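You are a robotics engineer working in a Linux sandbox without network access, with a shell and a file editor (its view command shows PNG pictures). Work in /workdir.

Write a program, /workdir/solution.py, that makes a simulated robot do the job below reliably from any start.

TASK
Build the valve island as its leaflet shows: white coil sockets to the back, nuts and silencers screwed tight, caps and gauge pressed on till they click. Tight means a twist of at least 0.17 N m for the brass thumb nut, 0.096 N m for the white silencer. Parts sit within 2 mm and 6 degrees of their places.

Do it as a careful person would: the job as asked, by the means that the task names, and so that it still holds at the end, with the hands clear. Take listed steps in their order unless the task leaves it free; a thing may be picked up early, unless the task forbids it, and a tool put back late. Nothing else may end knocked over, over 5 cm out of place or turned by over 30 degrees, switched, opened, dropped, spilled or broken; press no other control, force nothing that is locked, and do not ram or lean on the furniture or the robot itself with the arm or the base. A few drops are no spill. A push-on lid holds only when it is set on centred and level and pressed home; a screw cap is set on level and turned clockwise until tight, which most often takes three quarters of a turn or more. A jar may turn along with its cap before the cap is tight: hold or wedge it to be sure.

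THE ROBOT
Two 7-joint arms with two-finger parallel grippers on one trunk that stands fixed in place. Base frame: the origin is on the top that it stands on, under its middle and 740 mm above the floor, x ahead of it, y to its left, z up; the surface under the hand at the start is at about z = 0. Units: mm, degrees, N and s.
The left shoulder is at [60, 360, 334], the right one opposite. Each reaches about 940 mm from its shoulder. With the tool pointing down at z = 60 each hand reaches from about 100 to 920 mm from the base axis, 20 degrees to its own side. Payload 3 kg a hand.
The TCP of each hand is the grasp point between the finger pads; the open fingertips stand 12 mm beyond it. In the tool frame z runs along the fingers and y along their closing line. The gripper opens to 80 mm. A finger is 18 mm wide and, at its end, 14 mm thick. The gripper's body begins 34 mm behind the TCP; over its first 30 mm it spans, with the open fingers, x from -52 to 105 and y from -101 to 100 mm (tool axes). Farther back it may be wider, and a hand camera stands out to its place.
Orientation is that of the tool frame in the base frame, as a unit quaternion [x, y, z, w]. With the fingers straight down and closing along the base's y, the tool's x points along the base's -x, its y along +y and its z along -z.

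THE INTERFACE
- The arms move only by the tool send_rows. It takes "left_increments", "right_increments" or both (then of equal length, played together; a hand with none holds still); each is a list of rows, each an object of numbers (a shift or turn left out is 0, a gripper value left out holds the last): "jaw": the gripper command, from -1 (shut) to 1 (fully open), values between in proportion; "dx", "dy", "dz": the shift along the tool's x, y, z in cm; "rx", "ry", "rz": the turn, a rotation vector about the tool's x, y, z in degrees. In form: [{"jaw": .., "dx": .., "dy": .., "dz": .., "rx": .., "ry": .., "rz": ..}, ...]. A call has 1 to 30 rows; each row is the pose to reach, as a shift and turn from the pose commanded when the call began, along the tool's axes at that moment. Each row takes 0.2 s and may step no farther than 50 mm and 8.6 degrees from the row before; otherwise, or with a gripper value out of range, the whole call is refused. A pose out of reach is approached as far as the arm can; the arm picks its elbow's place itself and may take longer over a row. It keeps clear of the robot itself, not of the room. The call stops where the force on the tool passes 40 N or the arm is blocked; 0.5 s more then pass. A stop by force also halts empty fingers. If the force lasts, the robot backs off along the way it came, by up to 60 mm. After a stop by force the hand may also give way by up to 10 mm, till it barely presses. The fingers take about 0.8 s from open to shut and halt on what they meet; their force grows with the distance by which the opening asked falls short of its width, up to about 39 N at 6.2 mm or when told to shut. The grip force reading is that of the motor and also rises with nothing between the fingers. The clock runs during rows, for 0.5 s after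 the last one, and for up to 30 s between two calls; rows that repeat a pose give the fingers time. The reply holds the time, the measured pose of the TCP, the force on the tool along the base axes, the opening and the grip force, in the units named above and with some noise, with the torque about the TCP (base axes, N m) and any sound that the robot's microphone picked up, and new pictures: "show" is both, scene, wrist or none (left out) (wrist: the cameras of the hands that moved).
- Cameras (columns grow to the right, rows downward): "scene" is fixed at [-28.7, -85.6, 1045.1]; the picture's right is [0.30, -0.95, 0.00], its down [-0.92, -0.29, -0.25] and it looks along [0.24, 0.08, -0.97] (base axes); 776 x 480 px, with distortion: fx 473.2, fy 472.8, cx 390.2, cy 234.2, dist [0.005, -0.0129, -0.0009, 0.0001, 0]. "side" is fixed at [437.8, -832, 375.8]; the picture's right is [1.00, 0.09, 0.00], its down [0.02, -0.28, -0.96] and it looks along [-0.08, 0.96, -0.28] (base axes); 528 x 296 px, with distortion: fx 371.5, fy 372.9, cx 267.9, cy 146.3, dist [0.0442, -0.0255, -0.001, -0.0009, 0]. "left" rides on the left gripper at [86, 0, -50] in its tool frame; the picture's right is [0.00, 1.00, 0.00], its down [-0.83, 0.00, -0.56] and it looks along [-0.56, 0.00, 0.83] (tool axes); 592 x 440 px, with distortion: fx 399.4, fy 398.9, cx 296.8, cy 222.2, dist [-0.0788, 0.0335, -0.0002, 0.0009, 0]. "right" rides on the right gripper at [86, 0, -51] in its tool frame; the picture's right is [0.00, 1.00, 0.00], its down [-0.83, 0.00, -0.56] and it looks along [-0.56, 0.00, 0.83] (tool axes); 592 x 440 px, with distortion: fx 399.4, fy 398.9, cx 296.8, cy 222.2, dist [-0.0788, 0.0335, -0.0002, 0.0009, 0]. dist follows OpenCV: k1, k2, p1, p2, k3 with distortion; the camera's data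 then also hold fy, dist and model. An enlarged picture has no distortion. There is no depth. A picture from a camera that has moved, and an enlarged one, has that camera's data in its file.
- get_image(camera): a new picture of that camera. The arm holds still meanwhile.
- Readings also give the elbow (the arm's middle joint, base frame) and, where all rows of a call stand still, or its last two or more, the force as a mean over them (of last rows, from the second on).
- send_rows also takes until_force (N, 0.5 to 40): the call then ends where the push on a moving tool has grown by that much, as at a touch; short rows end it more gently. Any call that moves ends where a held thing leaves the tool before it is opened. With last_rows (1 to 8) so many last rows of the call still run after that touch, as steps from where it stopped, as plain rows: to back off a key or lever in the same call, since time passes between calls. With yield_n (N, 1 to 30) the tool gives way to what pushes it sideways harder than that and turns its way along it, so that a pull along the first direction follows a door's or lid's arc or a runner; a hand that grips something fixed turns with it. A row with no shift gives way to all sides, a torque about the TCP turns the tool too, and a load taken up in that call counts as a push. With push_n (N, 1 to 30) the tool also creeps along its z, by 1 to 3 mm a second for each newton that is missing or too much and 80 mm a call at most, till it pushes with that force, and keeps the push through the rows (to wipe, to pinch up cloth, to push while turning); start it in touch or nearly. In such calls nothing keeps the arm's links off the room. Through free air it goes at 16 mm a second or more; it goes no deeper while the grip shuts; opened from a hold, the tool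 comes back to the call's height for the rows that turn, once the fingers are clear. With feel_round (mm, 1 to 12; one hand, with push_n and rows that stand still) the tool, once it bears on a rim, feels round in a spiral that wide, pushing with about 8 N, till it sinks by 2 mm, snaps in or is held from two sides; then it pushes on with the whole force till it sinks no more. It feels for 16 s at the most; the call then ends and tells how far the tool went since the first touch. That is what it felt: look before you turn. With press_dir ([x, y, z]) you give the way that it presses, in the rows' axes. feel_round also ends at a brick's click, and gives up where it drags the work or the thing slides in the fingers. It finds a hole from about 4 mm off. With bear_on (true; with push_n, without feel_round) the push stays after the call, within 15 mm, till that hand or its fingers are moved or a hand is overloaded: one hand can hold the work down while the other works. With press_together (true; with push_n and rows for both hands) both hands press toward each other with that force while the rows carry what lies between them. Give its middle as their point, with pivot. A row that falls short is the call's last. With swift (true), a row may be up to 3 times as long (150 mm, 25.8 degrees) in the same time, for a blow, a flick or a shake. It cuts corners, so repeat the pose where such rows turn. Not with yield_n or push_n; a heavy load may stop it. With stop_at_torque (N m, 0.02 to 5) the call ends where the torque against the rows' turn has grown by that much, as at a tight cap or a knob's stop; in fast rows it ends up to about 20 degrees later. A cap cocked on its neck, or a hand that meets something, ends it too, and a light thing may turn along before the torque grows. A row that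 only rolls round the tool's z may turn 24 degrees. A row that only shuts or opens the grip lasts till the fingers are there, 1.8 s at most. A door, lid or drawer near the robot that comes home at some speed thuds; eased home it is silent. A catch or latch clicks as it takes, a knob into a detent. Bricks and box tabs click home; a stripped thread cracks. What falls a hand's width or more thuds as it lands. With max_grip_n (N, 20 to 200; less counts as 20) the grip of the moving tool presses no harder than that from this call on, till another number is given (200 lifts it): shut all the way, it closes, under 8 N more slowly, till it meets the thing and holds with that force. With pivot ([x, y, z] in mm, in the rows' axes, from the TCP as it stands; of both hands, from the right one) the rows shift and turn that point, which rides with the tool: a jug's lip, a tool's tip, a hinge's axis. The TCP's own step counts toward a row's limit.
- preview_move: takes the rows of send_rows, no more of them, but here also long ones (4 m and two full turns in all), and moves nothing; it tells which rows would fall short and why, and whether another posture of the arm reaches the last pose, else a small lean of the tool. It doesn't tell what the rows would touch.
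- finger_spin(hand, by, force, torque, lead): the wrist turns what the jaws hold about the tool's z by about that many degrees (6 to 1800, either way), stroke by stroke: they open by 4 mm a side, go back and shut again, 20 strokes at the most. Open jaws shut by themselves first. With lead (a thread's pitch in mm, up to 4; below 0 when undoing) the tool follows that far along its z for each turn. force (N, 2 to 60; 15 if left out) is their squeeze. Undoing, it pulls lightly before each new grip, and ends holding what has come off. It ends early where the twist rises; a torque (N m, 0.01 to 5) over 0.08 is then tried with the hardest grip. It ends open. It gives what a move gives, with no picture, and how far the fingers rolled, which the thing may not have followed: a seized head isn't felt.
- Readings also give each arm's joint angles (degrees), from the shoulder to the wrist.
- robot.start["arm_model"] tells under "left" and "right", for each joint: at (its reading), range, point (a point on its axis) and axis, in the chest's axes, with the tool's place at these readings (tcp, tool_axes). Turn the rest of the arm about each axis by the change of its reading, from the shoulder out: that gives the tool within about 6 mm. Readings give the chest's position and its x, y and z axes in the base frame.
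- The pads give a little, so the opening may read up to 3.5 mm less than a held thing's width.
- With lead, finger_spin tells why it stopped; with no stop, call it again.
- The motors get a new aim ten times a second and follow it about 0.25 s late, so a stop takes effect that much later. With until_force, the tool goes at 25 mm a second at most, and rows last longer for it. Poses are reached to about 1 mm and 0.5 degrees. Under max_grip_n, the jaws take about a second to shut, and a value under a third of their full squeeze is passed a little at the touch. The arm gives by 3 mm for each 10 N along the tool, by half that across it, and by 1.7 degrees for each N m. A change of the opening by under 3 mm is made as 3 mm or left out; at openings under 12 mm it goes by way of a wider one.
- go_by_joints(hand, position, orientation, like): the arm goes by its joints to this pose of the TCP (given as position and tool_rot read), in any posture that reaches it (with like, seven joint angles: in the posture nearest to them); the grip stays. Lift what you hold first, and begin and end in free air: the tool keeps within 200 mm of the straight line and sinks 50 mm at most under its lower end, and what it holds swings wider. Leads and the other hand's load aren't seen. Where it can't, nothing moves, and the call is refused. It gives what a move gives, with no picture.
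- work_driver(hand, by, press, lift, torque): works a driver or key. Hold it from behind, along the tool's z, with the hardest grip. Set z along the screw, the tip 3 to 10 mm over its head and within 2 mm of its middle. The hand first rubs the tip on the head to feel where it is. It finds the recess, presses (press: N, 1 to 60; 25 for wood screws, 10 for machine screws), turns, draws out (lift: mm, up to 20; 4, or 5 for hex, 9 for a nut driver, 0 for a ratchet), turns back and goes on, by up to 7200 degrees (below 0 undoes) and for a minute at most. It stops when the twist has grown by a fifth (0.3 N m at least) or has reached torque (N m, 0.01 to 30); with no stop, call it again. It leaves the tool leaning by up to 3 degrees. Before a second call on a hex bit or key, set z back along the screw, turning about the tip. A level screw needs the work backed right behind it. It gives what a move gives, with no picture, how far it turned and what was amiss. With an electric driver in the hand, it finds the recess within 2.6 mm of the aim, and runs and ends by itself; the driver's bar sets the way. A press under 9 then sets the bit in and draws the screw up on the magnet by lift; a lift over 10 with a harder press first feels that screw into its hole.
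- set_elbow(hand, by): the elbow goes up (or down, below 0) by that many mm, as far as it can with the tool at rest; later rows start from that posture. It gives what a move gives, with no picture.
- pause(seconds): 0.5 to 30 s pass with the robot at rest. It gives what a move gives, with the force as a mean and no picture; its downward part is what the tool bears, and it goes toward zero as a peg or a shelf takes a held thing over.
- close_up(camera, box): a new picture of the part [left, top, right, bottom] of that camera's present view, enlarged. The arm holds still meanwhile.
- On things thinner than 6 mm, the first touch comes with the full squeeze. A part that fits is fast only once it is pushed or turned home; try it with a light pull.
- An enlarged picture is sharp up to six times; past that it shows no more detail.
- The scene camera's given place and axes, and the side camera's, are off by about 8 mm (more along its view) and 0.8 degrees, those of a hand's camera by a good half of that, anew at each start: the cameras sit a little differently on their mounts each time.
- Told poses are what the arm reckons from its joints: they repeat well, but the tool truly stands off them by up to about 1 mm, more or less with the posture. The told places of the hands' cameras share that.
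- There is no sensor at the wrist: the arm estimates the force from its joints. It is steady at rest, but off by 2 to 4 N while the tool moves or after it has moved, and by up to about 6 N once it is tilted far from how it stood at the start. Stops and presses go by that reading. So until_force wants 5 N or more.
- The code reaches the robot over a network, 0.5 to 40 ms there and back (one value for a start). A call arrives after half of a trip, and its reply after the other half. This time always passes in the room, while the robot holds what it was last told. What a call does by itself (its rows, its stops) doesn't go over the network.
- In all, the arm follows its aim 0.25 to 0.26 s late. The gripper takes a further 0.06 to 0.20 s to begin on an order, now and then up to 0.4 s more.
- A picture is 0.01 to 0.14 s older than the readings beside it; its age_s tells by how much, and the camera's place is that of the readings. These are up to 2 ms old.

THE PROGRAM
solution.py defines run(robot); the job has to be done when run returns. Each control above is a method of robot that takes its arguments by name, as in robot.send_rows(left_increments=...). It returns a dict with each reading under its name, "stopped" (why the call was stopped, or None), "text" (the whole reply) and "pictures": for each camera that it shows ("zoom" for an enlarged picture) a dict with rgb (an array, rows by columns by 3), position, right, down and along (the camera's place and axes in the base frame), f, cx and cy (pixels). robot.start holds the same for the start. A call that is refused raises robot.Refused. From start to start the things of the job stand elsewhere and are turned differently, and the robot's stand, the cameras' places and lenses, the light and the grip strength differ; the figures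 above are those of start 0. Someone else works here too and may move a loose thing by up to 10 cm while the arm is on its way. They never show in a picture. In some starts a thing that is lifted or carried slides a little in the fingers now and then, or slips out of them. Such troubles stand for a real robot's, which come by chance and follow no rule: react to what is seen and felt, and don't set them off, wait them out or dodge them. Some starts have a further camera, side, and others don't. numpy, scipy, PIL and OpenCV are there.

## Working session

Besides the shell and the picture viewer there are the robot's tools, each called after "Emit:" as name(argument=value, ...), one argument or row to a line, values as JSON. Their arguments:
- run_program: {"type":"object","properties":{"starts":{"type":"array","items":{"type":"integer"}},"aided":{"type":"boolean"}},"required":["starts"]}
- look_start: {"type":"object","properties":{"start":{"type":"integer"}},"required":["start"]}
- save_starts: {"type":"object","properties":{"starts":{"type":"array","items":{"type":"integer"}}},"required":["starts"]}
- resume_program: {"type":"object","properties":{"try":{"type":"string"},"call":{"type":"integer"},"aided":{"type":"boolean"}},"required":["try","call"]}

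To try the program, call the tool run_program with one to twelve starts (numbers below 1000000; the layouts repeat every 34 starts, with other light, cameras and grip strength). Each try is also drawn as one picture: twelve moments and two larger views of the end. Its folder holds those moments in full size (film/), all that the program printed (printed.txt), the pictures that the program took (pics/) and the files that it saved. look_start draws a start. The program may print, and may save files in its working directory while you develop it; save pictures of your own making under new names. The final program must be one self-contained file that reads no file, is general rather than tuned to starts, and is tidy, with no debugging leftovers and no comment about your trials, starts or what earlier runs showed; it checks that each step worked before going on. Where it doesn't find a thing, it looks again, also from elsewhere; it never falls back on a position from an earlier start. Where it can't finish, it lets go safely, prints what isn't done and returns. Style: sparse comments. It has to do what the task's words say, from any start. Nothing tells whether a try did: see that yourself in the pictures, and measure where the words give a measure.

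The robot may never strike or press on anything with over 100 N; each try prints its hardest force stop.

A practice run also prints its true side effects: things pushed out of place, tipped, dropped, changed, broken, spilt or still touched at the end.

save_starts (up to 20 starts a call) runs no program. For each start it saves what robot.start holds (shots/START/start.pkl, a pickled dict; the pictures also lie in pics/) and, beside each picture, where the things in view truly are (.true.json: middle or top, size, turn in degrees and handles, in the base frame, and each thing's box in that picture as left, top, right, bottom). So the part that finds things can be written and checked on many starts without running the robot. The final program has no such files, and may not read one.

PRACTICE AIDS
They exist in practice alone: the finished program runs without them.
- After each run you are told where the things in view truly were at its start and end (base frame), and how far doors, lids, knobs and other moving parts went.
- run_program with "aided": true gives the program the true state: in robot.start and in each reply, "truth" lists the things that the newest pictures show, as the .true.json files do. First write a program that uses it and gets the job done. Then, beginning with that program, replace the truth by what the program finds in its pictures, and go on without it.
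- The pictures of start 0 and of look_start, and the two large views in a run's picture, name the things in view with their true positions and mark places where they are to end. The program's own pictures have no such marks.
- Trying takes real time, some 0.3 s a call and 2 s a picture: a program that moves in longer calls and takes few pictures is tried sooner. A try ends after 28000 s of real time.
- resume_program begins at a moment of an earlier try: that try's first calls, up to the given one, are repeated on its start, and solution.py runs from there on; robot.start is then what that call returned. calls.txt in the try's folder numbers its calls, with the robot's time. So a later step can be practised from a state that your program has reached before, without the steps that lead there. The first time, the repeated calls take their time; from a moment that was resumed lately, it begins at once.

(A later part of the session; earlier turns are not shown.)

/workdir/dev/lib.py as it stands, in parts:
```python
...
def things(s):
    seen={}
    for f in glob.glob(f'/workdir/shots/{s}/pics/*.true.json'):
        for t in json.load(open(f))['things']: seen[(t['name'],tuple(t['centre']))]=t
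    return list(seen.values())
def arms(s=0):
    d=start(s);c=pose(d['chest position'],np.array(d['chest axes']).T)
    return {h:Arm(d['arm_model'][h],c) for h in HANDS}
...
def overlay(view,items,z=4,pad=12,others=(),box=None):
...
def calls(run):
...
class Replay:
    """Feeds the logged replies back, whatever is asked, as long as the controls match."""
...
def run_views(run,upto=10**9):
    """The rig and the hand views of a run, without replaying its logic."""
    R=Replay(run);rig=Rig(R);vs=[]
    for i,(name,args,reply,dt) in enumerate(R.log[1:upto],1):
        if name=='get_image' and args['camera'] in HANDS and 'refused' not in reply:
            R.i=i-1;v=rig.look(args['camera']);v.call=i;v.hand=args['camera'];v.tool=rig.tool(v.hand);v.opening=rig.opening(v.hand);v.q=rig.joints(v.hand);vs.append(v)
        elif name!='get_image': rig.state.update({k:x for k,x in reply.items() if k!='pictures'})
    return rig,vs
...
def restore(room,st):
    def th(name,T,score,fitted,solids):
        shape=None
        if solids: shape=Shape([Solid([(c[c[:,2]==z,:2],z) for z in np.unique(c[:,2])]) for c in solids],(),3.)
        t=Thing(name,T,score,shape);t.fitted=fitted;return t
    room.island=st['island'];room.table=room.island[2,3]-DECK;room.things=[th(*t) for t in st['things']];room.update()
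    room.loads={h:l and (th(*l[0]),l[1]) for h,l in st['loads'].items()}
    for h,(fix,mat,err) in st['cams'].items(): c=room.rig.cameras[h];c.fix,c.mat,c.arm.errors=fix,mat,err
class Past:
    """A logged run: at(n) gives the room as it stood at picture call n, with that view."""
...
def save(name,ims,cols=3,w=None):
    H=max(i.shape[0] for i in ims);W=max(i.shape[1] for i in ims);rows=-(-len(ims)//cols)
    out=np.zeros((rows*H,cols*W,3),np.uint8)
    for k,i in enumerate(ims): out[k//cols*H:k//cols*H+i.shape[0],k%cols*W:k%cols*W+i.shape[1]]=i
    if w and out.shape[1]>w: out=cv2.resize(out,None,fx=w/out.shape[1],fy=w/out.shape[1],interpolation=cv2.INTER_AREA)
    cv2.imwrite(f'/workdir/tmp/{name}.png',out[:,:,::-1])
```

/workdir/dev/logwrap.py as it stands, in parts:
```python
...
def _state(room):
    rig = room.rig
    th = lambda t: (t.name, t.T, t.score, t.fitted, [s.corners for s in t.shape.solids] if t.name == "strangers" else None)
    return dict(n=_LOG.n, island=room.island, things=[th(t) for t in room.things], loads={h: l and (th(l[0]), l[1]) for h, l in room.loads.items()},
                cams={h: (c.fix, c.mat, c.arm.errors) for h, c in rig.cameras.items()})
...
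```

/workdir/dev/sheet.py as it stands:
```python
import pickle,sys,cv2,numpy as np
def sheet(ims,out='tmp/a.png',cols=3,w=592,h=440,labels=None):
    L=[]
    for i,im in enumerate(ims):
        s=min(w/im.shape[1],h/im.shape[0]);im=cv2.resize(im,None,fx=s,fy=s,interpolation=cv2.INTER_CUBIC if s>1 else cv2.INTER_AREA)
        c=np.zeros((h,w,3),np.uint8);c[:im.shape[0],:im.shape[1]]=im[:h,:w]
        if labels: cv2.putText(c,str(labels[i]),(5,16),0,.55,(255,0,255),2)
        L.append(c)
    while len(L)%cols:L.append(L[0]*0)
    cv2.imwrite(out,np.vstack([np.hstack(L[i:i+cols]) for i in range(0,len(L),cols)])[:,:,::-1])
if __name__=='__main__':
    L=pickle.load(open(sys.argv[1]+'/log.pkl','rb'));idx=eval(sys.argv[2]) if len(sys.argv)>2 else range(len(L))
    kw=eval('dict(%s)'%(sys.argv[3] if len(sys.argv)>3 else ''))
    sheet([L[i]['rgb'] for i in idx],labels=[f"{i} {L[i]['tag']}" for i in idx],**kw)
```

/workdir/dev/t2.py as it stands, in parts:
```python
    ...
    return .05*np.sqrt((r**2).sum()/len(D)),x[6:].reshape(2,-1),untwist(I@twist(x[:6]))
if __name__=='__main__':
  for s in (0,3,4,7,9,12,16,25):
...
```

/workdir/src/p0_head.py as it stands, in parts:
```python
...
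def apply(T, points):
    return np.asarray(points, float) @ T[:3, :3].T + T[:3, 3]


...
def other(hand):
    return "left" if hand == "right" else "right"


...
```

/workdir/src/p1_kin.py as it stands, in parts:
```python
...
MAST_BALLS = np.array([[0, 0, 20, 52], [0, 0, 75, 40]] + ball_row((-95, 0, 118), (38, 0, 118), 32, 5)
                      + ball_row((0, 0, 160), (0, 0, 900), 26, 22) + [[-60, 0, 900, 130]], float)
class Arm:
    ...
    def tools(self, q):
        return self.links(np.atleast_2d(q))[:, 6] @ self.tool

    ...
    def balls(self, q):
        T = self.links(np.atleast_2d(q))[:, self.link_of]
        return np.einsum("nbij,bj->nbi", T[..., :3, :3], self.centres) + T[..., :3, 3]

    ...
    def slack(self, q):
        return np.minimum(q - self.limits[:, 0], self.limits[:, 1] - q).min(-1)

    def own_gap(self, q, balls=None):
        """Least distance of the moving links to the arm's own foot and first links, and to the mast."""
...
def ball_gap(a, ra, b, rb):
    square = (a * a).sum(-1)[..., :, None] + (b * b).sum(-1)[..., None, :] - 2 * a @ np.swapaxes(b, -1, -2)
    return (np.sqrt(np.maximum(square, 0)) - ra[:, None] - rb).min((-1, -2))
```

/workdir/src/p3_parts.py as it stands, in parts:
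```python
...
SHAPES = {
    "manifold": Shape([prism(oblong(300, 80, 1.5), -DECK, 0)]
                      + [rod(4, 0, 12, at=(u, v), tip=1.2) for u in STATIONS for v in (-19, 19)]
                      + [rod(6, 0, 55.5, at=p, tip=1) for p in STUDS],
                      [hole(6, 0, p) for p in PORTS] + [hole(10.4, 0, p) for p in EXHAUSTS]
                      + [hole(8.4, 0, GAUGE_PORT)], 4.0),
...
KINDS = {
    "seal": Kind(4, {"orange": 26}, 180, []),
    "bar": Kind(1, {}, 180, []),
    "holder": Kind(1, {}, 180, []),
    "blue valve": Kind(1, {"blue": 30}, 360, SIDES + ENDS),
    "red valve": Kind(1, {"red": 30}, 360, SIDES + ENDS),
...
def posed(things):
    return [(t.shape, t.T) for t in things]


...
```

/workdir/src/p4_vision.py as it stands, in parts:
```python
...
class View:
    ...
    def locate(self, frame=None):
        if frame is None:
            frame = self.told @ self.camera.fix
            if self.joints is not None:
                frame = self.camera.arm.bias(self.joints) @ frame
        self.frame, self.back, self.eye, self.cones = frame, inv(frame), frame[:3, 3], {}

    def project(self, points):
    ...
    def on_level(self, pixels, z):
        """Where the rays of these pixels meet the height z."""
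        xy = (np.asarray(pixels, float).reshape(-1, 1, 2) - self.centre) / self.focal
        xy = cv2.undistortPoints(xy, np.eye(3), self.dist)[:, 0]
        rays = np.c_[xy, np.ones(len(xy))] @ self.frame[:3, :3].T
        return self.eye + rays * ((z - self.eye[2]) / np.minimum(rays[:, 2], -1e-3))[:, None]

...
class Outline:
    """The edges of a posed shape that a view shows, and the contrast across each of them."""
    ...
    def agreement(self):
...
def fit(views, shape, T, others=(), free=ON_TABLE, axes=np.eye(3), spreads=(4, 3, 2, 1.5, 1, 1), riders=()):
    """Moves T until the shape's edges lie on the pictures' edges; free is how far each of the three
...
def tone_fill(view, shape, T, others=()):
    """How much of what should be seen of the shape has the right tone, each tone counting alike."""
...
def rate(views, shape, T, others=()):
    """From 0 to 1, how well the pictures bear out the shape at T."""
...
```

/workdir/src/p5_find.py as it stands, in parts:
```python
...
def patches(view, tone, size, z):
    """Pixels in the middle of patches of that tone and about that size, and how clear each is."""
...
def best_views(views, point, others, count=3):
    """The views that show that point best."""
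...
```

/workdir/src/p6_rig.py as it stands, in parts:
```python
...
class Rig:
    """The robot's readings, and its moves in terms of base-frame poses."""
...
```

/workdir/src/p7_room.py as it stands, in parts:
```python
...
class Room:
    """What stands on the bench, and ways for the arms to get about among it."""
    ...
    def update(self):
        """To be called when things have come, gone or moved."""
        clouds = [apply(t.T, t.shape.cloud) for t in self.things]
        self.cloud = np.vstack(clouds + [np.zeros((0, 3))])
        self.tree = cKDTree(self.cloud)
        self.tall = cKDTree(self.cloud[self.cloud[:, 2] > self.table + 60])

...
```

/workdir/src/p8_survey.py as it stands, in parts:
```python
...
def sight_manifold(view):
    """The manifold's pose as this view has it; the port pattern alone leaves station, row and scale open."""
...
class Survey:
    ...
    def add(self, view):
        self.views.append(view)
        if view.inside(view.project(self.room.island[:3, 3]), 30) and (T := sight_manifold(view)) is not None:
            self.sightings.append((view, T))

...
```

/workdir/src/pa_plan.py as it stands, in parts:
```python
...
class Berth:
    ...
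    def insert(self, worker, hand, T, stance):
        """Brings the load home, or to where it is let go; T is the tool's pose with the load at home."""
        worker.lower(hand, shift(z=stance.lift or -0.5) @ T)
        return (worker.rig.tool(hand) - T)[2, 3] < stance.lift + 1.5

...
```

View /workdir/tmp/a.png

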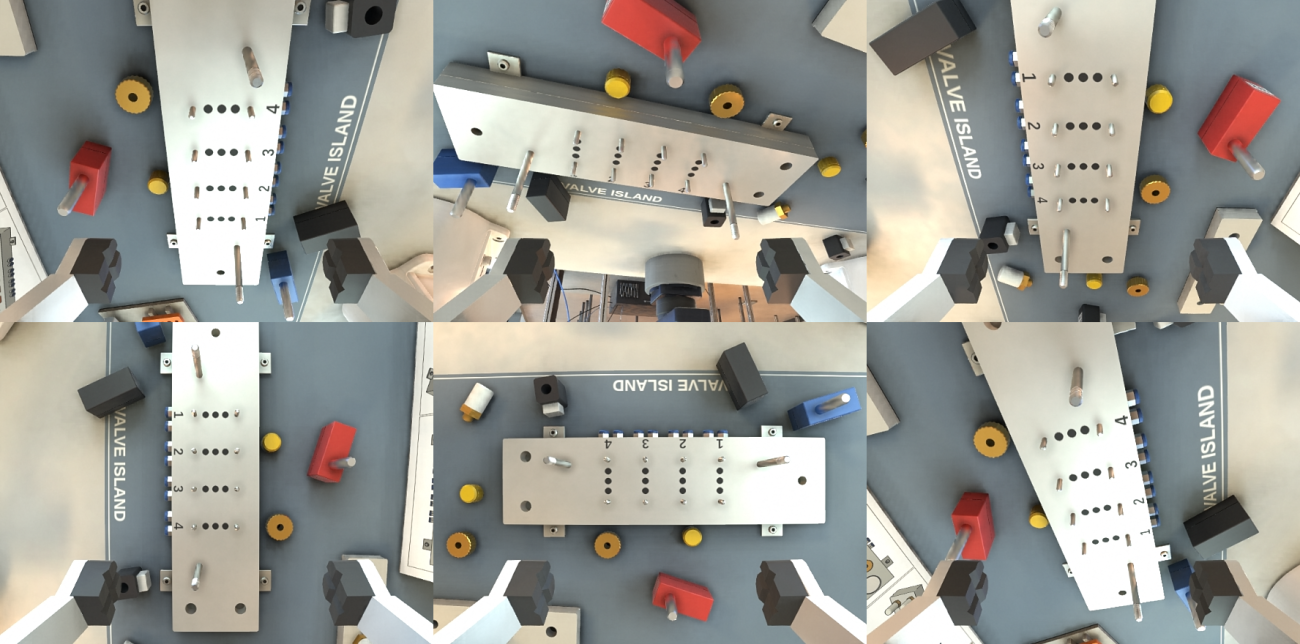

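```bash
cd /workdir && cat > /tmp/a.py <<'E'
import sys;sys.path.insert(0,'/workdir/dev')
from lib import *
d={}
for s in range(34):
    for t in things(s): d.setdefault(t['name'],{}).setdefault(tuple(np.round(t['size'],1).tolist()),set()).add(s)
for n,v in d.items(): print(n,{k:len(x) for k,x in v.items()})
rig,vs=run_views('007_start17')
v=vs[4];T=sight_manifold(v)
a=overlay(v,[(SHAPES['manifold'],T)],3,box=(80,130,560,300))
rig,vs=run_views('007_start18',30)
v=[v for v in vs if sight_manifold(v) is not None][3];T=sight_manifold(v)
b=overlay(v,[(SHAPES['manifold'],T)],2)
save('a',[a,b],1,1400)
E
python3 /tmp/a.py
```

```text
orange seal plate {(22.0, 52.0, 5.0): 34}
blue valve {(22.0, 52.0, 69.0): 34}
red valve {(22.0, 52.0, 69.0): 33}
green valve {(22.0, 52.0, 69.0): 34}
black blanking block {(22.0, 52.0, 32.0): 34}
clamp bar {(198.0, 16.0, 8.0): 34}
solenoid coil {(22.0, 33.0, 28.0): 34}
brass thumb nut {(25.0, 24.0, 15.0): 34}
yellow coil cap {(18.0, 18.0, 14.0): 34}
```

View /workdir/tmp/a.png

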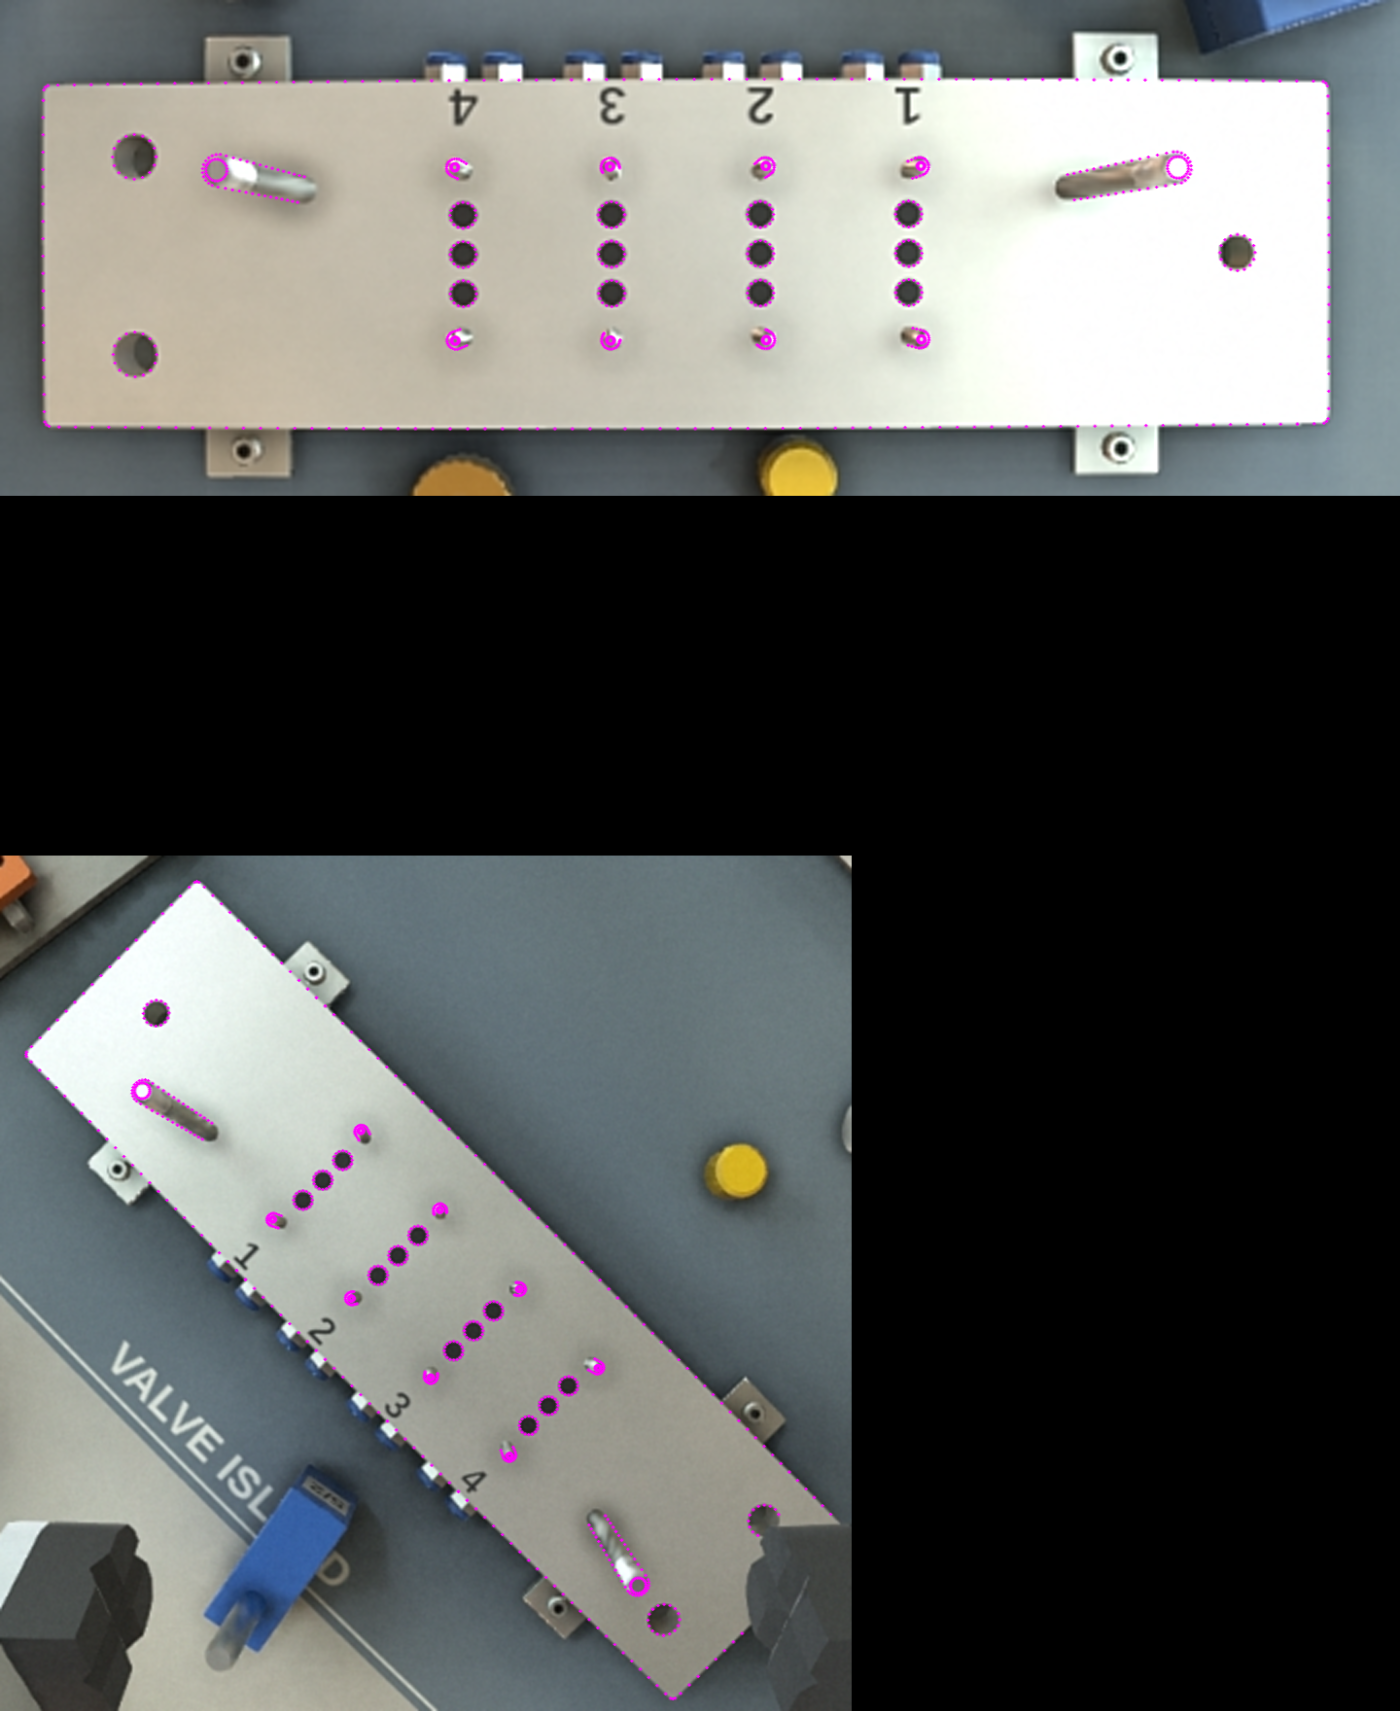

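```bash
cd /workdir && cat > /tmp/a.py <<'E'
import sys;sys.path.insert(0,'/workdir/dev')
from lib import *
rows=[]
for run in sorted(glob.glob('/workdir/runs/00[67]_*')):
    run=run.split('/')[-1];L=calls(run);R=Replay(run);rig=Rig(R);st=dict(L[0][2])
    for i,(n,a,r,dt) in enumerate(L[1:],1):
        if n=='go_by_joints':
            h=a['hand'];A=rig.arms[h];B=rig.arms[other(h)];q0=np.array(st[h+'_joint angles']);q1=np.array(a['like']);qo=np.array(st[other(h)+'_joint angles'])
            q=np.linspace(q0,q1,12);b=A.balls(q);bo=B.balls(qo)[0]
            own=A.own_gap(q);oth=ball_gap(b,A.radii,bo,B.radii);foot=ball_gap(b,A.radii,B.foot[:,:3],B.foot[:,3])
            out=A.link_of>=2;mast=ball_gap(b[:,out],A.radii[out],MAST_BALLS[:,:3],MAST_BALLS[:,3])
            D=np.linalg.norm(b[-1][:,None]-bo,axis=2)-A.radii[:,None]-B.radii;k=np.unravel_index(D.argmin(),D.shape)
            ref='refused' in r
            rows.append((ref,own.min(),oth.min()))
            if ref or oth.min()<55: print('REF' if ref else 'ok ',run[2:],i,h[0],np.round(a['position']),'own %.0f/%.0f oth %.0f/%.0f foot %.0f mast %.0f'%(own[-1],own.min(),oth[-1],oth.min(),foot.min(),mast.min()),'links',A.link_of[k[0]],B.link_of[k[1]],'slack %.0f'%A.slack(q1),r.get('refused','')[:22])
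        if 'refused' not in r and n!='get_image': st.update(r)
print(len(rows))
E
python3 /tmp/a.py
```

```text
ok  6_start12 52 r [208.  97. 187.] own 35/35 oth 34/34 foot 168 mast 35 links 5 0 slack 43 
ok  6_start12 54 r [224.  57. 168.] own 73/38 oth 122/34 foot 169 mast 38 links 6 0 slack 39 
ok  6_start25 15 l [244. -94. 188.] own 33/33 oth 44/44 foot 192 mast 33 links 5 0 slack 44 
ok  6_start25 17 l [324. -62. 188.] own 74/33 oth 222/44 foot 192 mast 33 links 6 0 slack 48 
ok  6_start4 34 r [280. 389. 188.] own 82/62 oth 40/40 foot 94 mast 82 links 6 0 slack 45 
ok  6_start4 36 r [308. 424. 160.] own 61/61 oth 74/40 foot 94 mast 61 links 5 6 slack 44 
REF 6_start4 43 r [268. 415. 142.] own 42/42 oth 49/49 foot 69 mast 42 links 6 0 slack 29 it found no way there;
ok  6_start9 10 l [267. -91. 189.] own 56/56 oth 55/55 foot 209 mast 56 links 5 0 slack 44 
REF 7_start18 102 r [288. 296. 144.] own 50/50 oth 64/64 foot 88 mast 50 links 6 0 slack 55 it found no way there;
ok  7_start20 70 l [ 203. -173.  158.] own 57/57 oth 53/53 foot 134 mast 57 links 5 0 slack 50 
ok  7_start20 107 l [ 235. -368.  353.] own 34/34 oth 33/33 foot 209 mast 34 links 6 0 slack 75 
ok  7_start20 109 l [536. 121. 485.] own 63/40 oth 406/28 foot 209 mast 40 links 4 6 slack 60 
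REF 7_start20 152 r [287. 304. 143.] own 60/60 oth 61/61 foot 85 mast 60 links 6 0 slack 54 it found no way there;
REF 7_start20 175 r [284. 357. 143.] own 40/40 oth 52/51 foot 78 mast 40 links 6 0 slack 40 it found no way there;
ok  7_start20 177 r [285. 354. 143.] own 82/62 oth 54/51 foot 73 mast 63 links 6 0 slack 27 
ok  7_start20 184 r [282. 194. 112.] own 63/63 oth 75/43 foot 55 mast 94 links 5 0 slack 61 
REF 7_start20 198 r [283. 407. 141.] own 36/36 oth 57/49 foot 76 mast 36 links 6 0 slack 34 it found no way there;
REF 7_start20 200 r [280. 345. 138.] own 63/58 oth 63/63 foot 110 mast 58 links 4 0 slack 52 it found no way there;
REF 7_start20 212 l [464. 237. 161.] own 70/56 oth 439/439 foot 538 mast 207 links 4 0 slack 19 it found no way there;
ok  7_start6 93 l [ 236. -363.  353.] own 37/37 oth 33/33 foot 209 mast 37 links 6 0 slack 75 
ok  7_start6 95 l [535. 123. 484.] own 63/43 oth 407/32 foot 211 mast 43 links 4 6 slack 60 
ok  7_start6 125 r [292.  81. 142.] own 78/73 oth 178/55 foot 91 mast 86 links 6 0 slack 36 
REF 7_start6 158 r [280. 322. 143.] own 47/47 oth 53/53 foot 79 mast 47 links 6 0 slack 50 it found no way there;
ok  7_start6 180 r [285. 371. 143.] own 82/63 oth 55/47 foot 69 mast 95 links 6 0 slack 33 
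ok  7_start6 187 r [291. 200. 138.] own 63/63 oth 104/51 foot 77 mast 114 links 5 0 slack 61 
ok  7_start6 228 l [ 243. -360.  353.] own 82/62 oth 25/25 foot 206 mast 132 links 6 0 slack 27 
ok  7_start6 230 l [534.  96. 434.] own 63/63 oth 363/26 foot 211 mast 134 links 4 6 slack 58 
ok  7_start6 253 l [ 240. -437.  182.] own 30/30 oth 41/31 foot 104 mast 30 links 5 6 slack 25 
ok  7_start6 255 l [ 541. -151.  396.] own 69/32 oth 217/32 foot 105 mast 32 links 6 6 slack 62 
ok  7_start6 274 l [ 236. -363.  353.] own 37/37 oth 33/33 foot 209 mast 37 links 6 0 slack 75 
ok  7_start6 276 l [ 247. -183.  168.] own 63/45 oth 78/28 foot 140 mast 45 links 6 0 slack 51 
REF 7_start6 292 l [ 29. 479. 177.] own 21/21 oth 490/453 foot 582 mast 211 links 0 0 slack 18 it found no way there;
816
```

```bash
cd /workdir && cat > /tmp/a.py <<'E'
import sys;sys.path.insert(0,'/workdir/dev')
from lib import *
np.set_printoptions(precision=0,suppress=True,linewidth=200)
E=[]
for run in sorted(glob.glob('/workdir/runs/00[67]_*')):
    run=run.split('/')[-1];L=calls(run);R=Replay(run);rig=Rig(R);st=dict(L[0][2])
    for i,(n,a,r,dt) in enumerate(L[1:],1):
        if n=='go_by_joints':
            h=a['hand'];A=rig.arms[h];q0=np.array(st[h+'_joint angles']);q1=np.array(a['like'])
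            if 'refused' in r:
                P=A.tools(np.linspace(q0,q1,12))[:,:3,3]
                print(run[2:],i,h[0],q0,q1,P[0],P[-1],'sink %.0f'%(min(P[0,2],P[-1,2])-P[:,2].min()))
            else:
                q=np.array(r[h+'_joint angles']);E.append(np.abs(q-q1).max())
                if E[-1]>12: print('   off',run[2:],i,h[0],q1,q)
        if 'refused' not in r and n!='get_image': st.update(r)
print(np.percentile(E,[50,75,90,95,99]),A.limits.T)
E
python3 /tmp/a.py | cut -c1-220 | head -50
```

```text
   off 6_start12 9 l [  88.    1.  -41.  146.   12.   47. -158.] [  59.    1.  -13.  146.   11.   47. -157.]
   off 6_start12 16 l [ 46.  -0.   8. 141.   3.  70.   7.] [ 12.  -0.  43. 141.   4.  70.   7.]
   off 6_start16 8 l [ 103.    0.  -65.  147.    9.   48. -164.] [  78.    0.  -40.  147.    9.   48. -164.]
   off 6_start16 14 l [ 58.  -3. -26. 144.  17.  69.  22.] [ 42.  -3. -10. 144.  18.  69.  22.]
   off 6_start25 6 l [112.   3. -68. 134.  20.  61.  94.] [100.   2. -56. 134.  19.  60.  95.]
   off 6_start3 3 l [  58.    1.   -6.  150.    0.   28. -188.] [  46.    1.    7.  150.   -1.   28. -188.]
6_start4 43 r [ 65.  64.  17.  48. -16.  70.   4.] [ 64.  70.  28.  39. -27.  76.  52.] [285. 402. 143.] [268. 415. 142.] sink 0
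   off 6_start7 40 r [ 42.   2.  27. 139. -30.  65. -32.] [ 57.   2.  12. 139. -29.  65. -33.]
   off 7_start18 13 l [ 66.   1. -11. 150.   0.  28. -50.] [ 46.   1.   9. 150.  -1.  29. -49.]
7_start18 102 r [ 66.  24.  -1. 112.  -6.  54. -16.] [69. 44.  3. 80. -4. 66. -8.] [314. 165. 154.] [286. 297. 144.] sink 0
7_start20 152 r [  33.   33.   34.  106.  -21.   53. -100.] [ 65.  45.  10.  78. -11.  67. -14.] [325. 199. 145.] [285. 305. 143.] sink 4
7_start20 175 r [ 70.  34.   0.  95.  -8.  61. -20.] [ 68.  59.  10.  54. -12.  78. -14.] [300. 243. 152.] [282. 358. 143.] sink 0
7_start20 198 r [ 70.  36.   0.  93.  -9.  56. -19.] [ 68.  65.  13.  44. -12.  72. -14.] [304. 269. 154.] [281. 408. 141.] sink 0
7_start20 200 r [ 70.  36.   0.  93.  -9.  56. -19.] [  63.   47.   14.   79.  -17.   54. -104.] [304. 270. 156.] [278. 346. 138.] sink 0
7_start20 212 l [  6.  -3.  -2. 158. 159. -27. -65.] [ 12.  -1.  20. 155.  86.  -5. -55.] [283. 407. 143.] [464. 236. 161.] sink 0
   off 7_start6 18 l [ 40.  -1.  10. 147.  19.  46.  67.] [ 74.  -1. -24. 147.  18.  46.  68.]
7_start6 158 r [ 55.  30.  13. 103. -10.  58. -13.] [68. 49.  7. 71. -7. 70. -8.] [307. 206. 155.] [280. 322. 144.] sink 0
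7_start6 292 l [-70. -14. -34. 152.  18. 117. -24.] [-47.  36. -74. 156.  30. 111. -46.] [ 96. 525. 303.] [ 29. 479. 177.] sink 0
[ 1.  2.  4.  5. 12.] [[-164.  -99. -164.    6. -164.  -33. -209.]
 [ 164.   99.  164.  174.  164.  179.  119.]]
```

```bash
cd /workdir && cat > /tmp/a.py <<'E'
import sys;sys.path.insert(0,'/workdir/dev')
from lib import *
np.set_printoptions(precision=0,suppress=True,linewidth=200)
E=[]
for run in sorted(glob.glob('/workdir/runs/00[67]_*')):
    run=run.split('/')[-1];L=calls(run);R=Replay(run);rig=Rig(R);st=dict(L[0][2])
    for i,(n,a,r,dt) in enumerate(L[1:],1):
        if n=='go_by_joints':
            h=a['hand'];A=rig.arms[h];q1=np.array(a['like']);ref='refused' in r
            if not ref: q1=np.array(r[h+'_joint angles'])
            b=A.balls(q1)[0];m=(A.link_of>=2)
            D=np.linalg.norm(b[m][:,None]-MAST_BALLS[:,:3],axis=2)-A.radii[m][:,None]-MAST_BALLS[:,3];k=np.unravel_index(D.argmin(),D.shape)
            E.append((D.min(),'REF' if ref else 'ok ',run[2:],i,h[0],'link',A.link_of[m][k[0]],b[m][k[0]],q1))
        if 'refused' not in r and n!='get_image': st.update(r)
for e in sorted(E,key=lambda e:e[0])[:45]: print('%.0f'%e[0],*e[1:])
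E
python3 /tmp/a.py | cut -c1-220 | head -50
```

```text
17 ok  7_start6 233 r link 6 [ 65.   2. 439.] [ 73. -11.   4. 126.  15.  90.  28.]
20 ok  7_start6 288 l link 2 [ 70.  71. 461.] [-92. -66.   8. 162.   8. 113.   1.]
23 ok  7_start1 94 l link 6 [ 68.  20. 441.] [ 66. -31.   0. 146.  27.  78.  57.]
26 ok  6_start25 7 l link 4 [ 89.  29. 545.] [155.  21. -91. 134.  28.  50. 105.]
27 ok  7_start20 120 r link 6 [ 65. -61. 411.] [ 57. -42.  17. 157.  45.  59.  94.]
29 ok  7_start6 281 r link 6 [ 74. -52. 411.] [ 70. -38.   5. 156.  36.  53.  99.]
32 ok  7_start6 290 l link 2 [ 80.  79. 478.] [-94. -63.   7. 148.   6. 124.  -0.]
32 ok  7_start6 253 l link 2 [110.  43. 412.] [72. 62.  2. 46. 23. 68. 94.]
32 ok  6_start25 8 l link 3 [ 83.  81. 572.] [127.  21. -59. 136.  31.  37. 103.]
32 ok  7_start6 287 l link 2 [ 80.  80. 479.] [-94. -63.   7. 148.   6. 124.  -0.]
33 ok  6_start25 15 l link 4 [ 99. -16. 412.] [ 55.  10.  23. 130. -42.  61. -44.]
34 ok  7_start6 303 l link 5 [-23. 105. 692.] [ 66. -62.  24. 144.  16. 103. -37.]
36 REF 7_start20 198 r link 2 [115. -41. 403.] [ 68.  65.  13.  44. -12.  72. -14.]
36 ok  7_start6 296 l link 5 [ 68.  85. 630.] [ 60. -58.  18. 147.  30. 123. -27.]
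37 ok  6_start7 17 l link 3 [ 81.  90. 573.] [132.  22. -66. 139.  34.  37.  98.]
38 ok  6_start12 30 l link 2 [  3. 123. 557.] [-60. -58.  14. 148.  35. 107.  55.]
38 ok  6_start12 52 r link 3 [106. -61. 557.] [ 78.   9.   3. 131. -37.  60. -44.]
40 ok  7_start20 107 l link 3 [119.  33. 621.] [  82.   24.   -4.   91.  -21.   42. -133.]
40 REF 7_start20 175 r link 2 [115. -51. 437.] [ 68.  59.  10.  54. -12.  78. -14.]
41 ok  6_start4 37 r link 2 [120. -39. 385.] [ 68.  68.  11.  38. -11.  74. -45.]
41 ok  6_start7 12 l link 4 [107. -23. 366.] [ 36.   8.  40. 134. -45.  60. -44.]
42 ok  6_start12 59 r link 3 [103. -71. 527.] [128.  15. -56. 140.  24.  34.  98.]
42 REF 6_start4 43 r link 2 [121. -41. 396.] [ 64.  70.  28.  39. -27.  76.  52.]
43 ok  7_start6 93 l link 3 [121.  38. 624.] [  81.   23.   -3.   93.  -22.   42. -133.]
45 ok  7_start6 274 l link 3 [123.  38. 624.] [  80.   23.   -1.   92.  -23.   42. -133.]
46 ok  6_start12 29 l link 2 [ 96.  82. 480.] [-98. -62.  11. 149.  31. 113.  48.]
47 ok  6_start12 27 l link 2 [ 76. 109. 548.] [-99. -66.  17. 162.  35. 104.  42.]
47 ok  6_start4 41 r link 2 [124. -47. 417.] [ 65.  64.  17.  48. -16.  70.   4.]
47 REF 7_start6 158 r link 2 [112. -71. 486.] [68. 49.  7. 71. -7. 70. -8.]
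47 ok  6_start12 5 l link 4 [ 83.  80. 440.] [ -3. -24.  72. 161.  43.  34. 105.]
49 ok  6_start16 47 r link 3 [116. -62. 571.] [104.  20. -35. 127.  19.  37.  99.]
50 REF 7_start18 102 r link 2 [108. -83. 508.] [69. 44.  3. 80. -4. 66. -8.]
51 ok  7_start2 50 r link 3 [102. -89. 619.] [ 99.  22. -32. 125.  19.  38.  99.]
53 ok  7_start6 103 l link 2 [ 25. 131. 549.] [-81. -47. -59. 169. -40.  76.  22.]
53 ok  7_start6 242 l link 2 [ 26. 131. 550.] [-82. -47. -59. 169. -40.  75.  22.]
54 ok  7_start20 48 r link 3 [  79. -113.  580.] [140.  18. -73. 145.  32.  34. 101.]
55 ok  7_start18 15 l link 4 [122.  -6. 417.] [ 51.   8.  22. 133. -37.  64. -38.]
55 ok  6_start0 55 r link 3 [  89. -107.  579.] [135.  18. -70. 143.  32.  35.  99.]
55 ok  6_start9 10 l link 4 [122. -13. 412.] [ 41.  11.  35. 130. -46.  61. -44.]
56 ok  7_start6 46 r link 3 [  87. -109.  580.] [136.  18. -70. 143.  30.  34. 102.]
56 ok  7_start1 106 r link 2 [ -55. -131.  543.] [-48. -62.  12. 162.  31. 100.  45.]
56 ok  7_start20 55 r link 2 [ -67. -125.  529.] [-48. -66.   9. 164.  28. 103.  45.]
58 ok  7_start6 14 l link 4 [125.   6. 425.] [ 69.   4.   2. 136. -28.  66. -32.]
58 ok  7_start20 197 r link 2 [  98. -106.  542.] [ 70.  36.   0.  93.  -9.  56. -19.]
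58 ok  7_start20 70 l link 4 [120. -37. 452.] [ 64.  16.  12. 124.  -9.  42. -38.]
```

```bash
cd /workdir && cat > /tmp/a.py <<'E'
import sys;sys.path.insert(0,'/workdir/dev')
from lib import *
np.set_printoptions(precision=0,suppress=True,linewidth=200)
for run in sorted(glob.glob('/workdir/runs/00[67]_*')):
    run=run.split('/')[-1];L=calls(run);R=Replay(run);rig=Rig(R);st=dict(L[0][2])
    for i,(n,a,r,dt) in enumerate(L[1:],1):
        if n=='go_by_joints' and a['hand']=='right' and a['position'][1]>215 and a['position'][2]<200:
            A=rig.arms['right'];B=rig.arms['left'];q1=np.array(a['like']);qo=np.array(st['left_joint angles']);b=A.balls(q1)[0];bo=B.balls(qo)[0]
            D=np.linalg.norm(b[:,None]-bo,axis=2)-A.radii[:,None]-B.radii
            g=[D[:,B.link_of<=1].min(),D[:,B.link_of>1].min()]
            T=A.tools(q1)[0]
            print('REF' if 'refused' in r else 'ok ',run[2:],i,np.array(st['right_position']),np.array(a['position']),'cam',apply(T,(105,0,-50)),q1,np.array(g),np.array(st['left_position']),st['right_opening'])
        if 'refused' not in r and n!='get_image': st.update(r)
E
python3 /tmp/a.py | cut -c1-220 | head -50; ls runs/007_start6 runs/007_start6/film | head -40
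```

```text
ok  6_start4 34 [ 594. -106.  420.] [280. 389. 188.] cam [296. 446. 288.] [  59.   41.   14.   95.  -25.   12. -164.] [ 40. 147.] [330. 450. 500.] 80.0
ok  6_start4 36 [280. 390. 188.] [308. 424. 160.] cam [405. 421. 225.] [  63.   55.   14.   66.  -19.   44. -105.] [79. 74.] [330. 450. 500.] 80.0
ok  6_start4 37 [308. 424. 160.] [305. 406. 142.] cam [358. 315. 192.] [ 67.  69.  15.  37. -15.  75. -44.] [85. 58.] [330. 450. 500.] 80.0
ok  6_start4 39 [306. 406. 142.] [313. 351. 149.] cam [342. 241. 168.] [ 57.  44.  14.  87.  -0.  38. -38.] [ 96. 115.] [330. 450. 500.] 80.0
ok  6_start4 41 [313. 352. 150.] [285. 403. 142.] cam [258. 301. 192.] [ 65.  64.  18.  47. -17.  71.   4.] [69. 64.] [330. 450. 500.] 80.0
REF 6_start4 43 [285. 402. 142.] [268. 415. 142.] cam [177. 363. 192.] [ 64.  70.  28.  39. -27.  76.  52.] [49. 69.] [330. 450. 500.] 80.0
ok  6_start4 44 [285. 402. 142.] [320. 400. 188.] cam [278. 441. 288.] [69. 52. -6. 66. 44. 57. 88.] [139. 120.] [330. 450. 500.] 80.0
ok  7_start1 130 [ 526. -175.  372.] [316. 217. 141.] cam [343. 318. 191.] [  40.   32.   28.  108.  -21.   45. -176.] [103. 159.] [330. 450. 500.] 65.9
ok  7_start18 82 [313. 142. 150.] [281. 245. 144.] cam [266. 152. 211.] [ 54.  36.  20.  96. -15.  61.  -2.] [ 61. 118.] [330. 450. 500.] 66.3
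REF 7_start18 102 [314. 164. 154.] [288. 296. 144.] cam [272. 203. 211.] [69. 44.  3. 80. -4. 66. -8.] [64. 85.] [330. 450. 500.] 66.7
ok  7_start18 104 [315. 164. 154.] [288. 294. 144.] cam [299. 388. 211.] [  53.   35.   19.  102.  -15.   35. -182.] [ 60. 143.] [330. 450. 500.] 66.7
ok  7_start2 81 [503. 134. 374.] [395. 345. 143.] cam [394. 239. 193.] [ 67.  57.  -4.  58.   4.  65. -26.] [163.  89.] [330. 448. 500.] 65.9
ok  7_start2 88 [397. 344. 143.] [382. 258. 125.] cam [490. 247. 167.] [  44.   44.   23.   88.  -16.   55. -103.] [196. 152.] [330. 448. 500.] 51.6
ok  7_start20 132 [ 532. -162.  362.] [289. 251. 141.] cam [284. 357. 191.] [  33.   40.   41.  102.  -33.   51. -182.] [ 70. 141.] [330. 449. 500.] 66.0
REF 7_start20 152 [325. 199. 145.] [287. 304. 143.] cam [288. 211. 210.] [ 65.  45.  10.  78. -11.  67. -14.] [61. 84.] [330. 449. 500.] 66.6
ok  7_start20 154 [325. 199. 145.] [287. 302. 143.] cam [282. 397. 210.] [  37.   43.   39.   98.  -33.   41. -182.] [ 63. 139.] [330. 449. 500.] 66.6
ok  7_start20 174 [293.  55. 143.] [300. 243. 152.] cam [302. 151. 221.] [ 71.  34.  -1.  95.  -7.  60. -20.] [ 69. 112.] [330. 449. 500.] 66.6
REF 7_start20 175 [300. 243. 152.] [284. 357. 143.] cam [285. 263. 210.] [ 68.  59.  10.  54. -12.  78. -14.] [52. 69.] [330. 449. 500.] 66.6
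ok  7_start20 177 [300. 243. 152.] [285. 354. 143.] cam [279. 450. 210.] [  43.   51.   38.   84.  -35.   47. -182.] [ 54. 104.] [330. 449. 500.] 66.6
ok  7_start20 197 [293.  22. 142.] [304. 270. 155.] cam [306. 173. 218.] [ 71.  36.  -1.  93.  -9.  56. -20.] [ 63. 105.] [330. 449. 500.] 66.6
REF 7_start20 198 [303. 270. 155.] [283. 407. 141.] cam [284. 303. 191.] [ 68.  65.  13.  44. -12.  72. -14.] [57. 66.] [330. 449. 500.] 66.6
REF 7_start20 200 [303. 270. 155.] [280. 345. 138.] cam [379. 357. 195.] [  63.   47.   14.   79.  -17.   54. -104.] [63. 96.] [330. 449. 500.] 66.6
ok  7_start6 118 [256.  12. 345.] [275. 269. 142.] cam [264. 165. 192.] [ 62.  34.  11. 100.  -8.  47.  -8.] [ 55. 133.] [330. 450. 500.] 65.9
ok  7_start6 138 [281. 140. 119.] [269. 216. 143.] cam [279. 311. 211.] [  32.   29.   37.  120.  -28.   30. -176.] [ 77. 197.] [330. 450. 500.] 65.5
REF 7_start6 158 [307. 206. 155.] [280. 322. 143.] cam [270. 228. 211.] [68. 49.  7. 71. -7. 70. -8.] [53. 76.] [329. 450. 500.] 65.5
ok  7_start6 160 [307. 206. 155.] [280. 319. 143.] cam [290. 414. 211.] [  44.   43.   32.   95.  -28.   41. -176.] [ 56. 129.] [330. 450. 500.] 65.5
ok  7_start6 180 [284. 215. 128.] [285. 371. 143.] cam [295. 466. 211.] [  48.   52.   34.   79.  -32.   48. -176.] [55. 93.] [330. 450. 500.] 65.5
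runs/007_start6:
calls.pkl
calls.txt
dbg.txt
film
film.png
pics
printed.txt
solution.py
states.pkl

runs/007_start6/film:
00_0s.png
01_22s.png
02_47s.png
03_68s.png
04_104s.png
05_133s.png
06_172s.png
07_218s.png
08_277s.png
09_347s.png
10_429s.png
11_510s.png
```

View /workdir/runs/007_start6/film/07_218s.png

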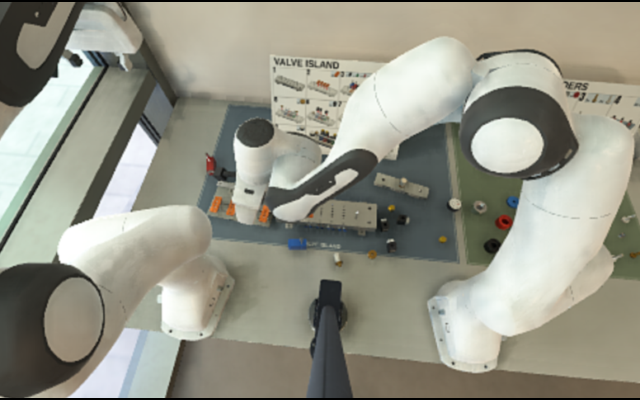

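```bash
cd /workdir && sed -n 155,162p runs/007_start6/calls.txt | cut -c1-400; python3 - <<'E'
import sys;sys.path.insert(0,'/workdir/dev')
from lib import *
L=calls('007_start6')
for i in (157,158,159,160,161): print(i,L[i][0],L[i][2].get('text',L[i][2].get('refused'))[:700],'\n')
E
```

```text
155 243.1 s send_rows
156 246.1 s send_rows
157 247.7 s go_by_joints
158 250.8 s send_rows
159 255.4 s go_by_joints
160 255.4 s preview_move
161 256.5 s send_rows
162 256.5 s get_image
157 go_by_joints time_s: 247.7
left_position: [329.4, 450.4, 499.8]
left_tool_rot: [0.0, 1.0, 0.001, 0.002]
left_wrist_force: [0.8, 0.6, 0.5]
left_wrist_torque: [-0.48, -0.05, 0.04]
left_opening: 79.9
left_gripper_force: 0.0
left_joint angles: [-16.6, -48.8, -1.1, 135.8, -0.9, 92.8, -17.4]
left_elbow: [-115.9, 309.1, 604.1]
right_position: [306.6, 206.0, 154.9]
right_tool_rot: [-0.683, 0.726, -0.048, -0.069]
right_wrist_force: [1.4, -1.1, -1.1]
right_wrist_torque: [-0.03, 0.15, -0.02]
right_opening: 65.5
right_gripper_force: 0.1
right_joint angles: [55.1, 29.7, 13.2, 103.1, -9.9, 57.9, -13.3]
right_elbow: [173.8, -164.0, 569.1]
chest position: [-0.0, 0.0, 334.1]
chest axes: [[1.0, 0.0001, 0.0], [-0.0001, 1.0 

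158 go_by_joints it found no way there; nothing moved 

159 send_rows time_s: 250.8
left_position: [329.5, 450.1, 499.8]
left_tool_rot: [0.001, 1.0, 0.001, 0.001]
left_wrist_force: [0.8, 0.6, 0.4]
left_mean force: [0.78, 0.65, 0.43]
left_wrist_torque: [-0.48, -0.05, 0.04]
left_opening: 79.9
left_gripper_force: 0.0
left_joint angles: [-16.6, -48.8, -1.1, 135.8, -0.9, 92.8, -17.4]
left_elbow: [-115.9, 309.1, 604.1]
right_position: [306.7, 206.0, 154.8]
right_tool_rot: [-0.681, 0.727, -0.049, -0.07]
right_wrist_force: [1.4, -0.6, -1.4]
right_mean force: [1.39, -0.57, -1.36]
right_wrist_torque: [0.05, 0.21, -0.01]
right_opening: 65.5
right_gripper_force: 0.0
right_joint angles: [55.1, 29.7, 13.2, 103.0, -9.8, 58.0, -13.2]
right_elbow: [173.8, -164.0, 569.1]
right  

160 go_by_joints time_s: 255.4
left_position: [329.5, 450.2, 499.8]
left_tool_rot: [0.001, 1.0, 0.001, 0.001]
left_wrist_force: [0.8, 0.6, 0.5]
left_wrist_torque: [-0.5, -0.07, 0.04]
left_opening: 79.9
left_gripper_force: 0.2
left_joint angles: [-16.6, -48.8, -1.1, 135.8, -0.9, 92.8, -17.4]
left_elbow: [-115.9, 309.1, 604.1]
right_position: [279.8, 319.2, 143.5]
right_tool_rot: [0.742, 0.665, 0.064, -0.059]
right_wrist_force: [1.6, 0.0, -0.3]
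right_wrist_torque: [-0.03, 0.13, 0.04]
right_opening: 65.5
right_gripper_force: 0.1
right_joint angles: [42.6, 43.2, 34.0, 95.0, -30.5, 41.0, -174.7]
right_elbow: [225.0, -146.1, 517.9]
chest position: [-0.0, 0.0, 334.1]
chest axes: [[1.0, 0.0, 0.0], [0.0, 1.0, 0.0], [ 

161 preview_move every row is in reach 
```

```bash
cd /workdir
cat > dev/t7.py <<'E'
"""Where the true part lies in the survey views, and how it scores there."""
from mock import *
def show(run,name,n=4):
    s=int(run.split('start')[1]);P=Past(run);first=[x for x in P.S if x['tag']=='step'][0]
    rig,vs=run_views(run,first['n']);room=Room(rig);restore(room,first)
    for v in vs: v.locate()
    T=[T for m,T in map(truth_pose,things(s%34)) if m==name][0]
    known=[t for t in room.things if t.name!=name and t.name!='strangers'];others=posed(known)
    c=apply(T,SHAPES[name].middle);B=best_views(vs,c,others,n);ims=[]
    for v in B:
        F=fit([v],SHAPES[name],T,others);o=Outline(v,SHAPES[name],F,others,3.)
        uv=v.project(c);r=40
        px,st=patches(v,list(KINDS[name].patches)[0],list(KINDS[name].patches.values())[0],19);d=np.linalg.norm(v.on_level(px,19)-c,axis=1)
        print(run,v.call,'rate %.2f agree %.2f fill %.2f share %.2f'%(rate([v],SHAPES[name],F,others),o.agreement(),tone_fill(v,SHAPES[name],F,others),o.share),'seed %.0f str %.2f rank %d'%(d.min(),st[d.argmin()],(st>st[d.argmin()]).sum()))
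        lo=np.clip(uv-r,0,(v.width-2*r,v.height-2*r)).astype(int);ims.append(cv2.resize(v.rgb[lo[1]:lo[1]+2*r,lo[0]:lo[0]+2*r],None,fx=4,fy=4,interpolation=cv2.INTER_CUBIC))
    return ims+[np.zeros((320,320,3),np.uint8)]*(n-len(ims))
if __name__=='__main__':
    save('a',sum([show(*a) for a in eval(sys.argv[1])],[]),4)
E
cd dev && timeout 500 python3 t7.py "[('007_start1','block'),('007_start2','block'),('007_start6','block'),('007_start1','red valve')]"
```

```text
007_start1 86 rate 0.71 agree 0.71 fill 1.00 share 1.00 seed 14 str 0.56 rank 5
007_start1 104 rate 0.70 agree 0.70 fill 1.00 share 1.00 seed 15 str 0.61 rank 4
007_start1 34 rate 0.69 agree 0.69 fill 1.00 share 1.00 seed 15 str 0.56 rank 4
007_start1 80 rate 0.46 agree 0.85 fill 0.43 share 1.00 seed 18 str 0.64 rank 2
007_start2 15 rate 0.25 agree 0.63 fill 0.24 share 0.53 seed 20 str 0.29 rank 8
007_start2 49 rate 0.22 agree 0.62 fill 0.19 share 0.51 seed 19 str 0.25 rank 7
007_start2 45 rate 0.24 agree 0.70 fill 0.17 share 0.52 seed 20 str 0.24 rank 7
007_start2 32 rate 0.80 agree 0.81 fill 0.99 share 0.85 seed 15 str 0.46 rank 8
007_start6 91 rate 0.62 agree 0.62 fill 1.00 share 1.00 seed 14 str 0.66 rank 1
007_start6 41 rate 0.75 agree 0.75 fill 1.00 share 1.00 seed 14 str 0.57 rank 6
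007_start6 15 rate 0.87 agree 0.87 fill 1.00 share 0.72 seed 23 str 0.67 rank 1
007_start6 47 rate 0.80 agree 0.80 fill 1.00 share 0.65 seed 12 str 0.57 rank 1
007_start1 68 rate 0.83 agree 0.87 fill 0.95 share 1.00 seed 24 str 0.55 rank 0
007_start1 66 rate 0.83 agree 0.86 fill 0.96 share 0.97 seed 19 str 0.63 rank 0
007_start1 84 rate 0.86 agree 0.88 fill 0.96 share 0.98 seed 18 str 0.64 rank 0
007_start1 70 rate 0.83 agree 0.87 fill 0.94 share 1.00 seed 23 str 0.55 rank 0
```

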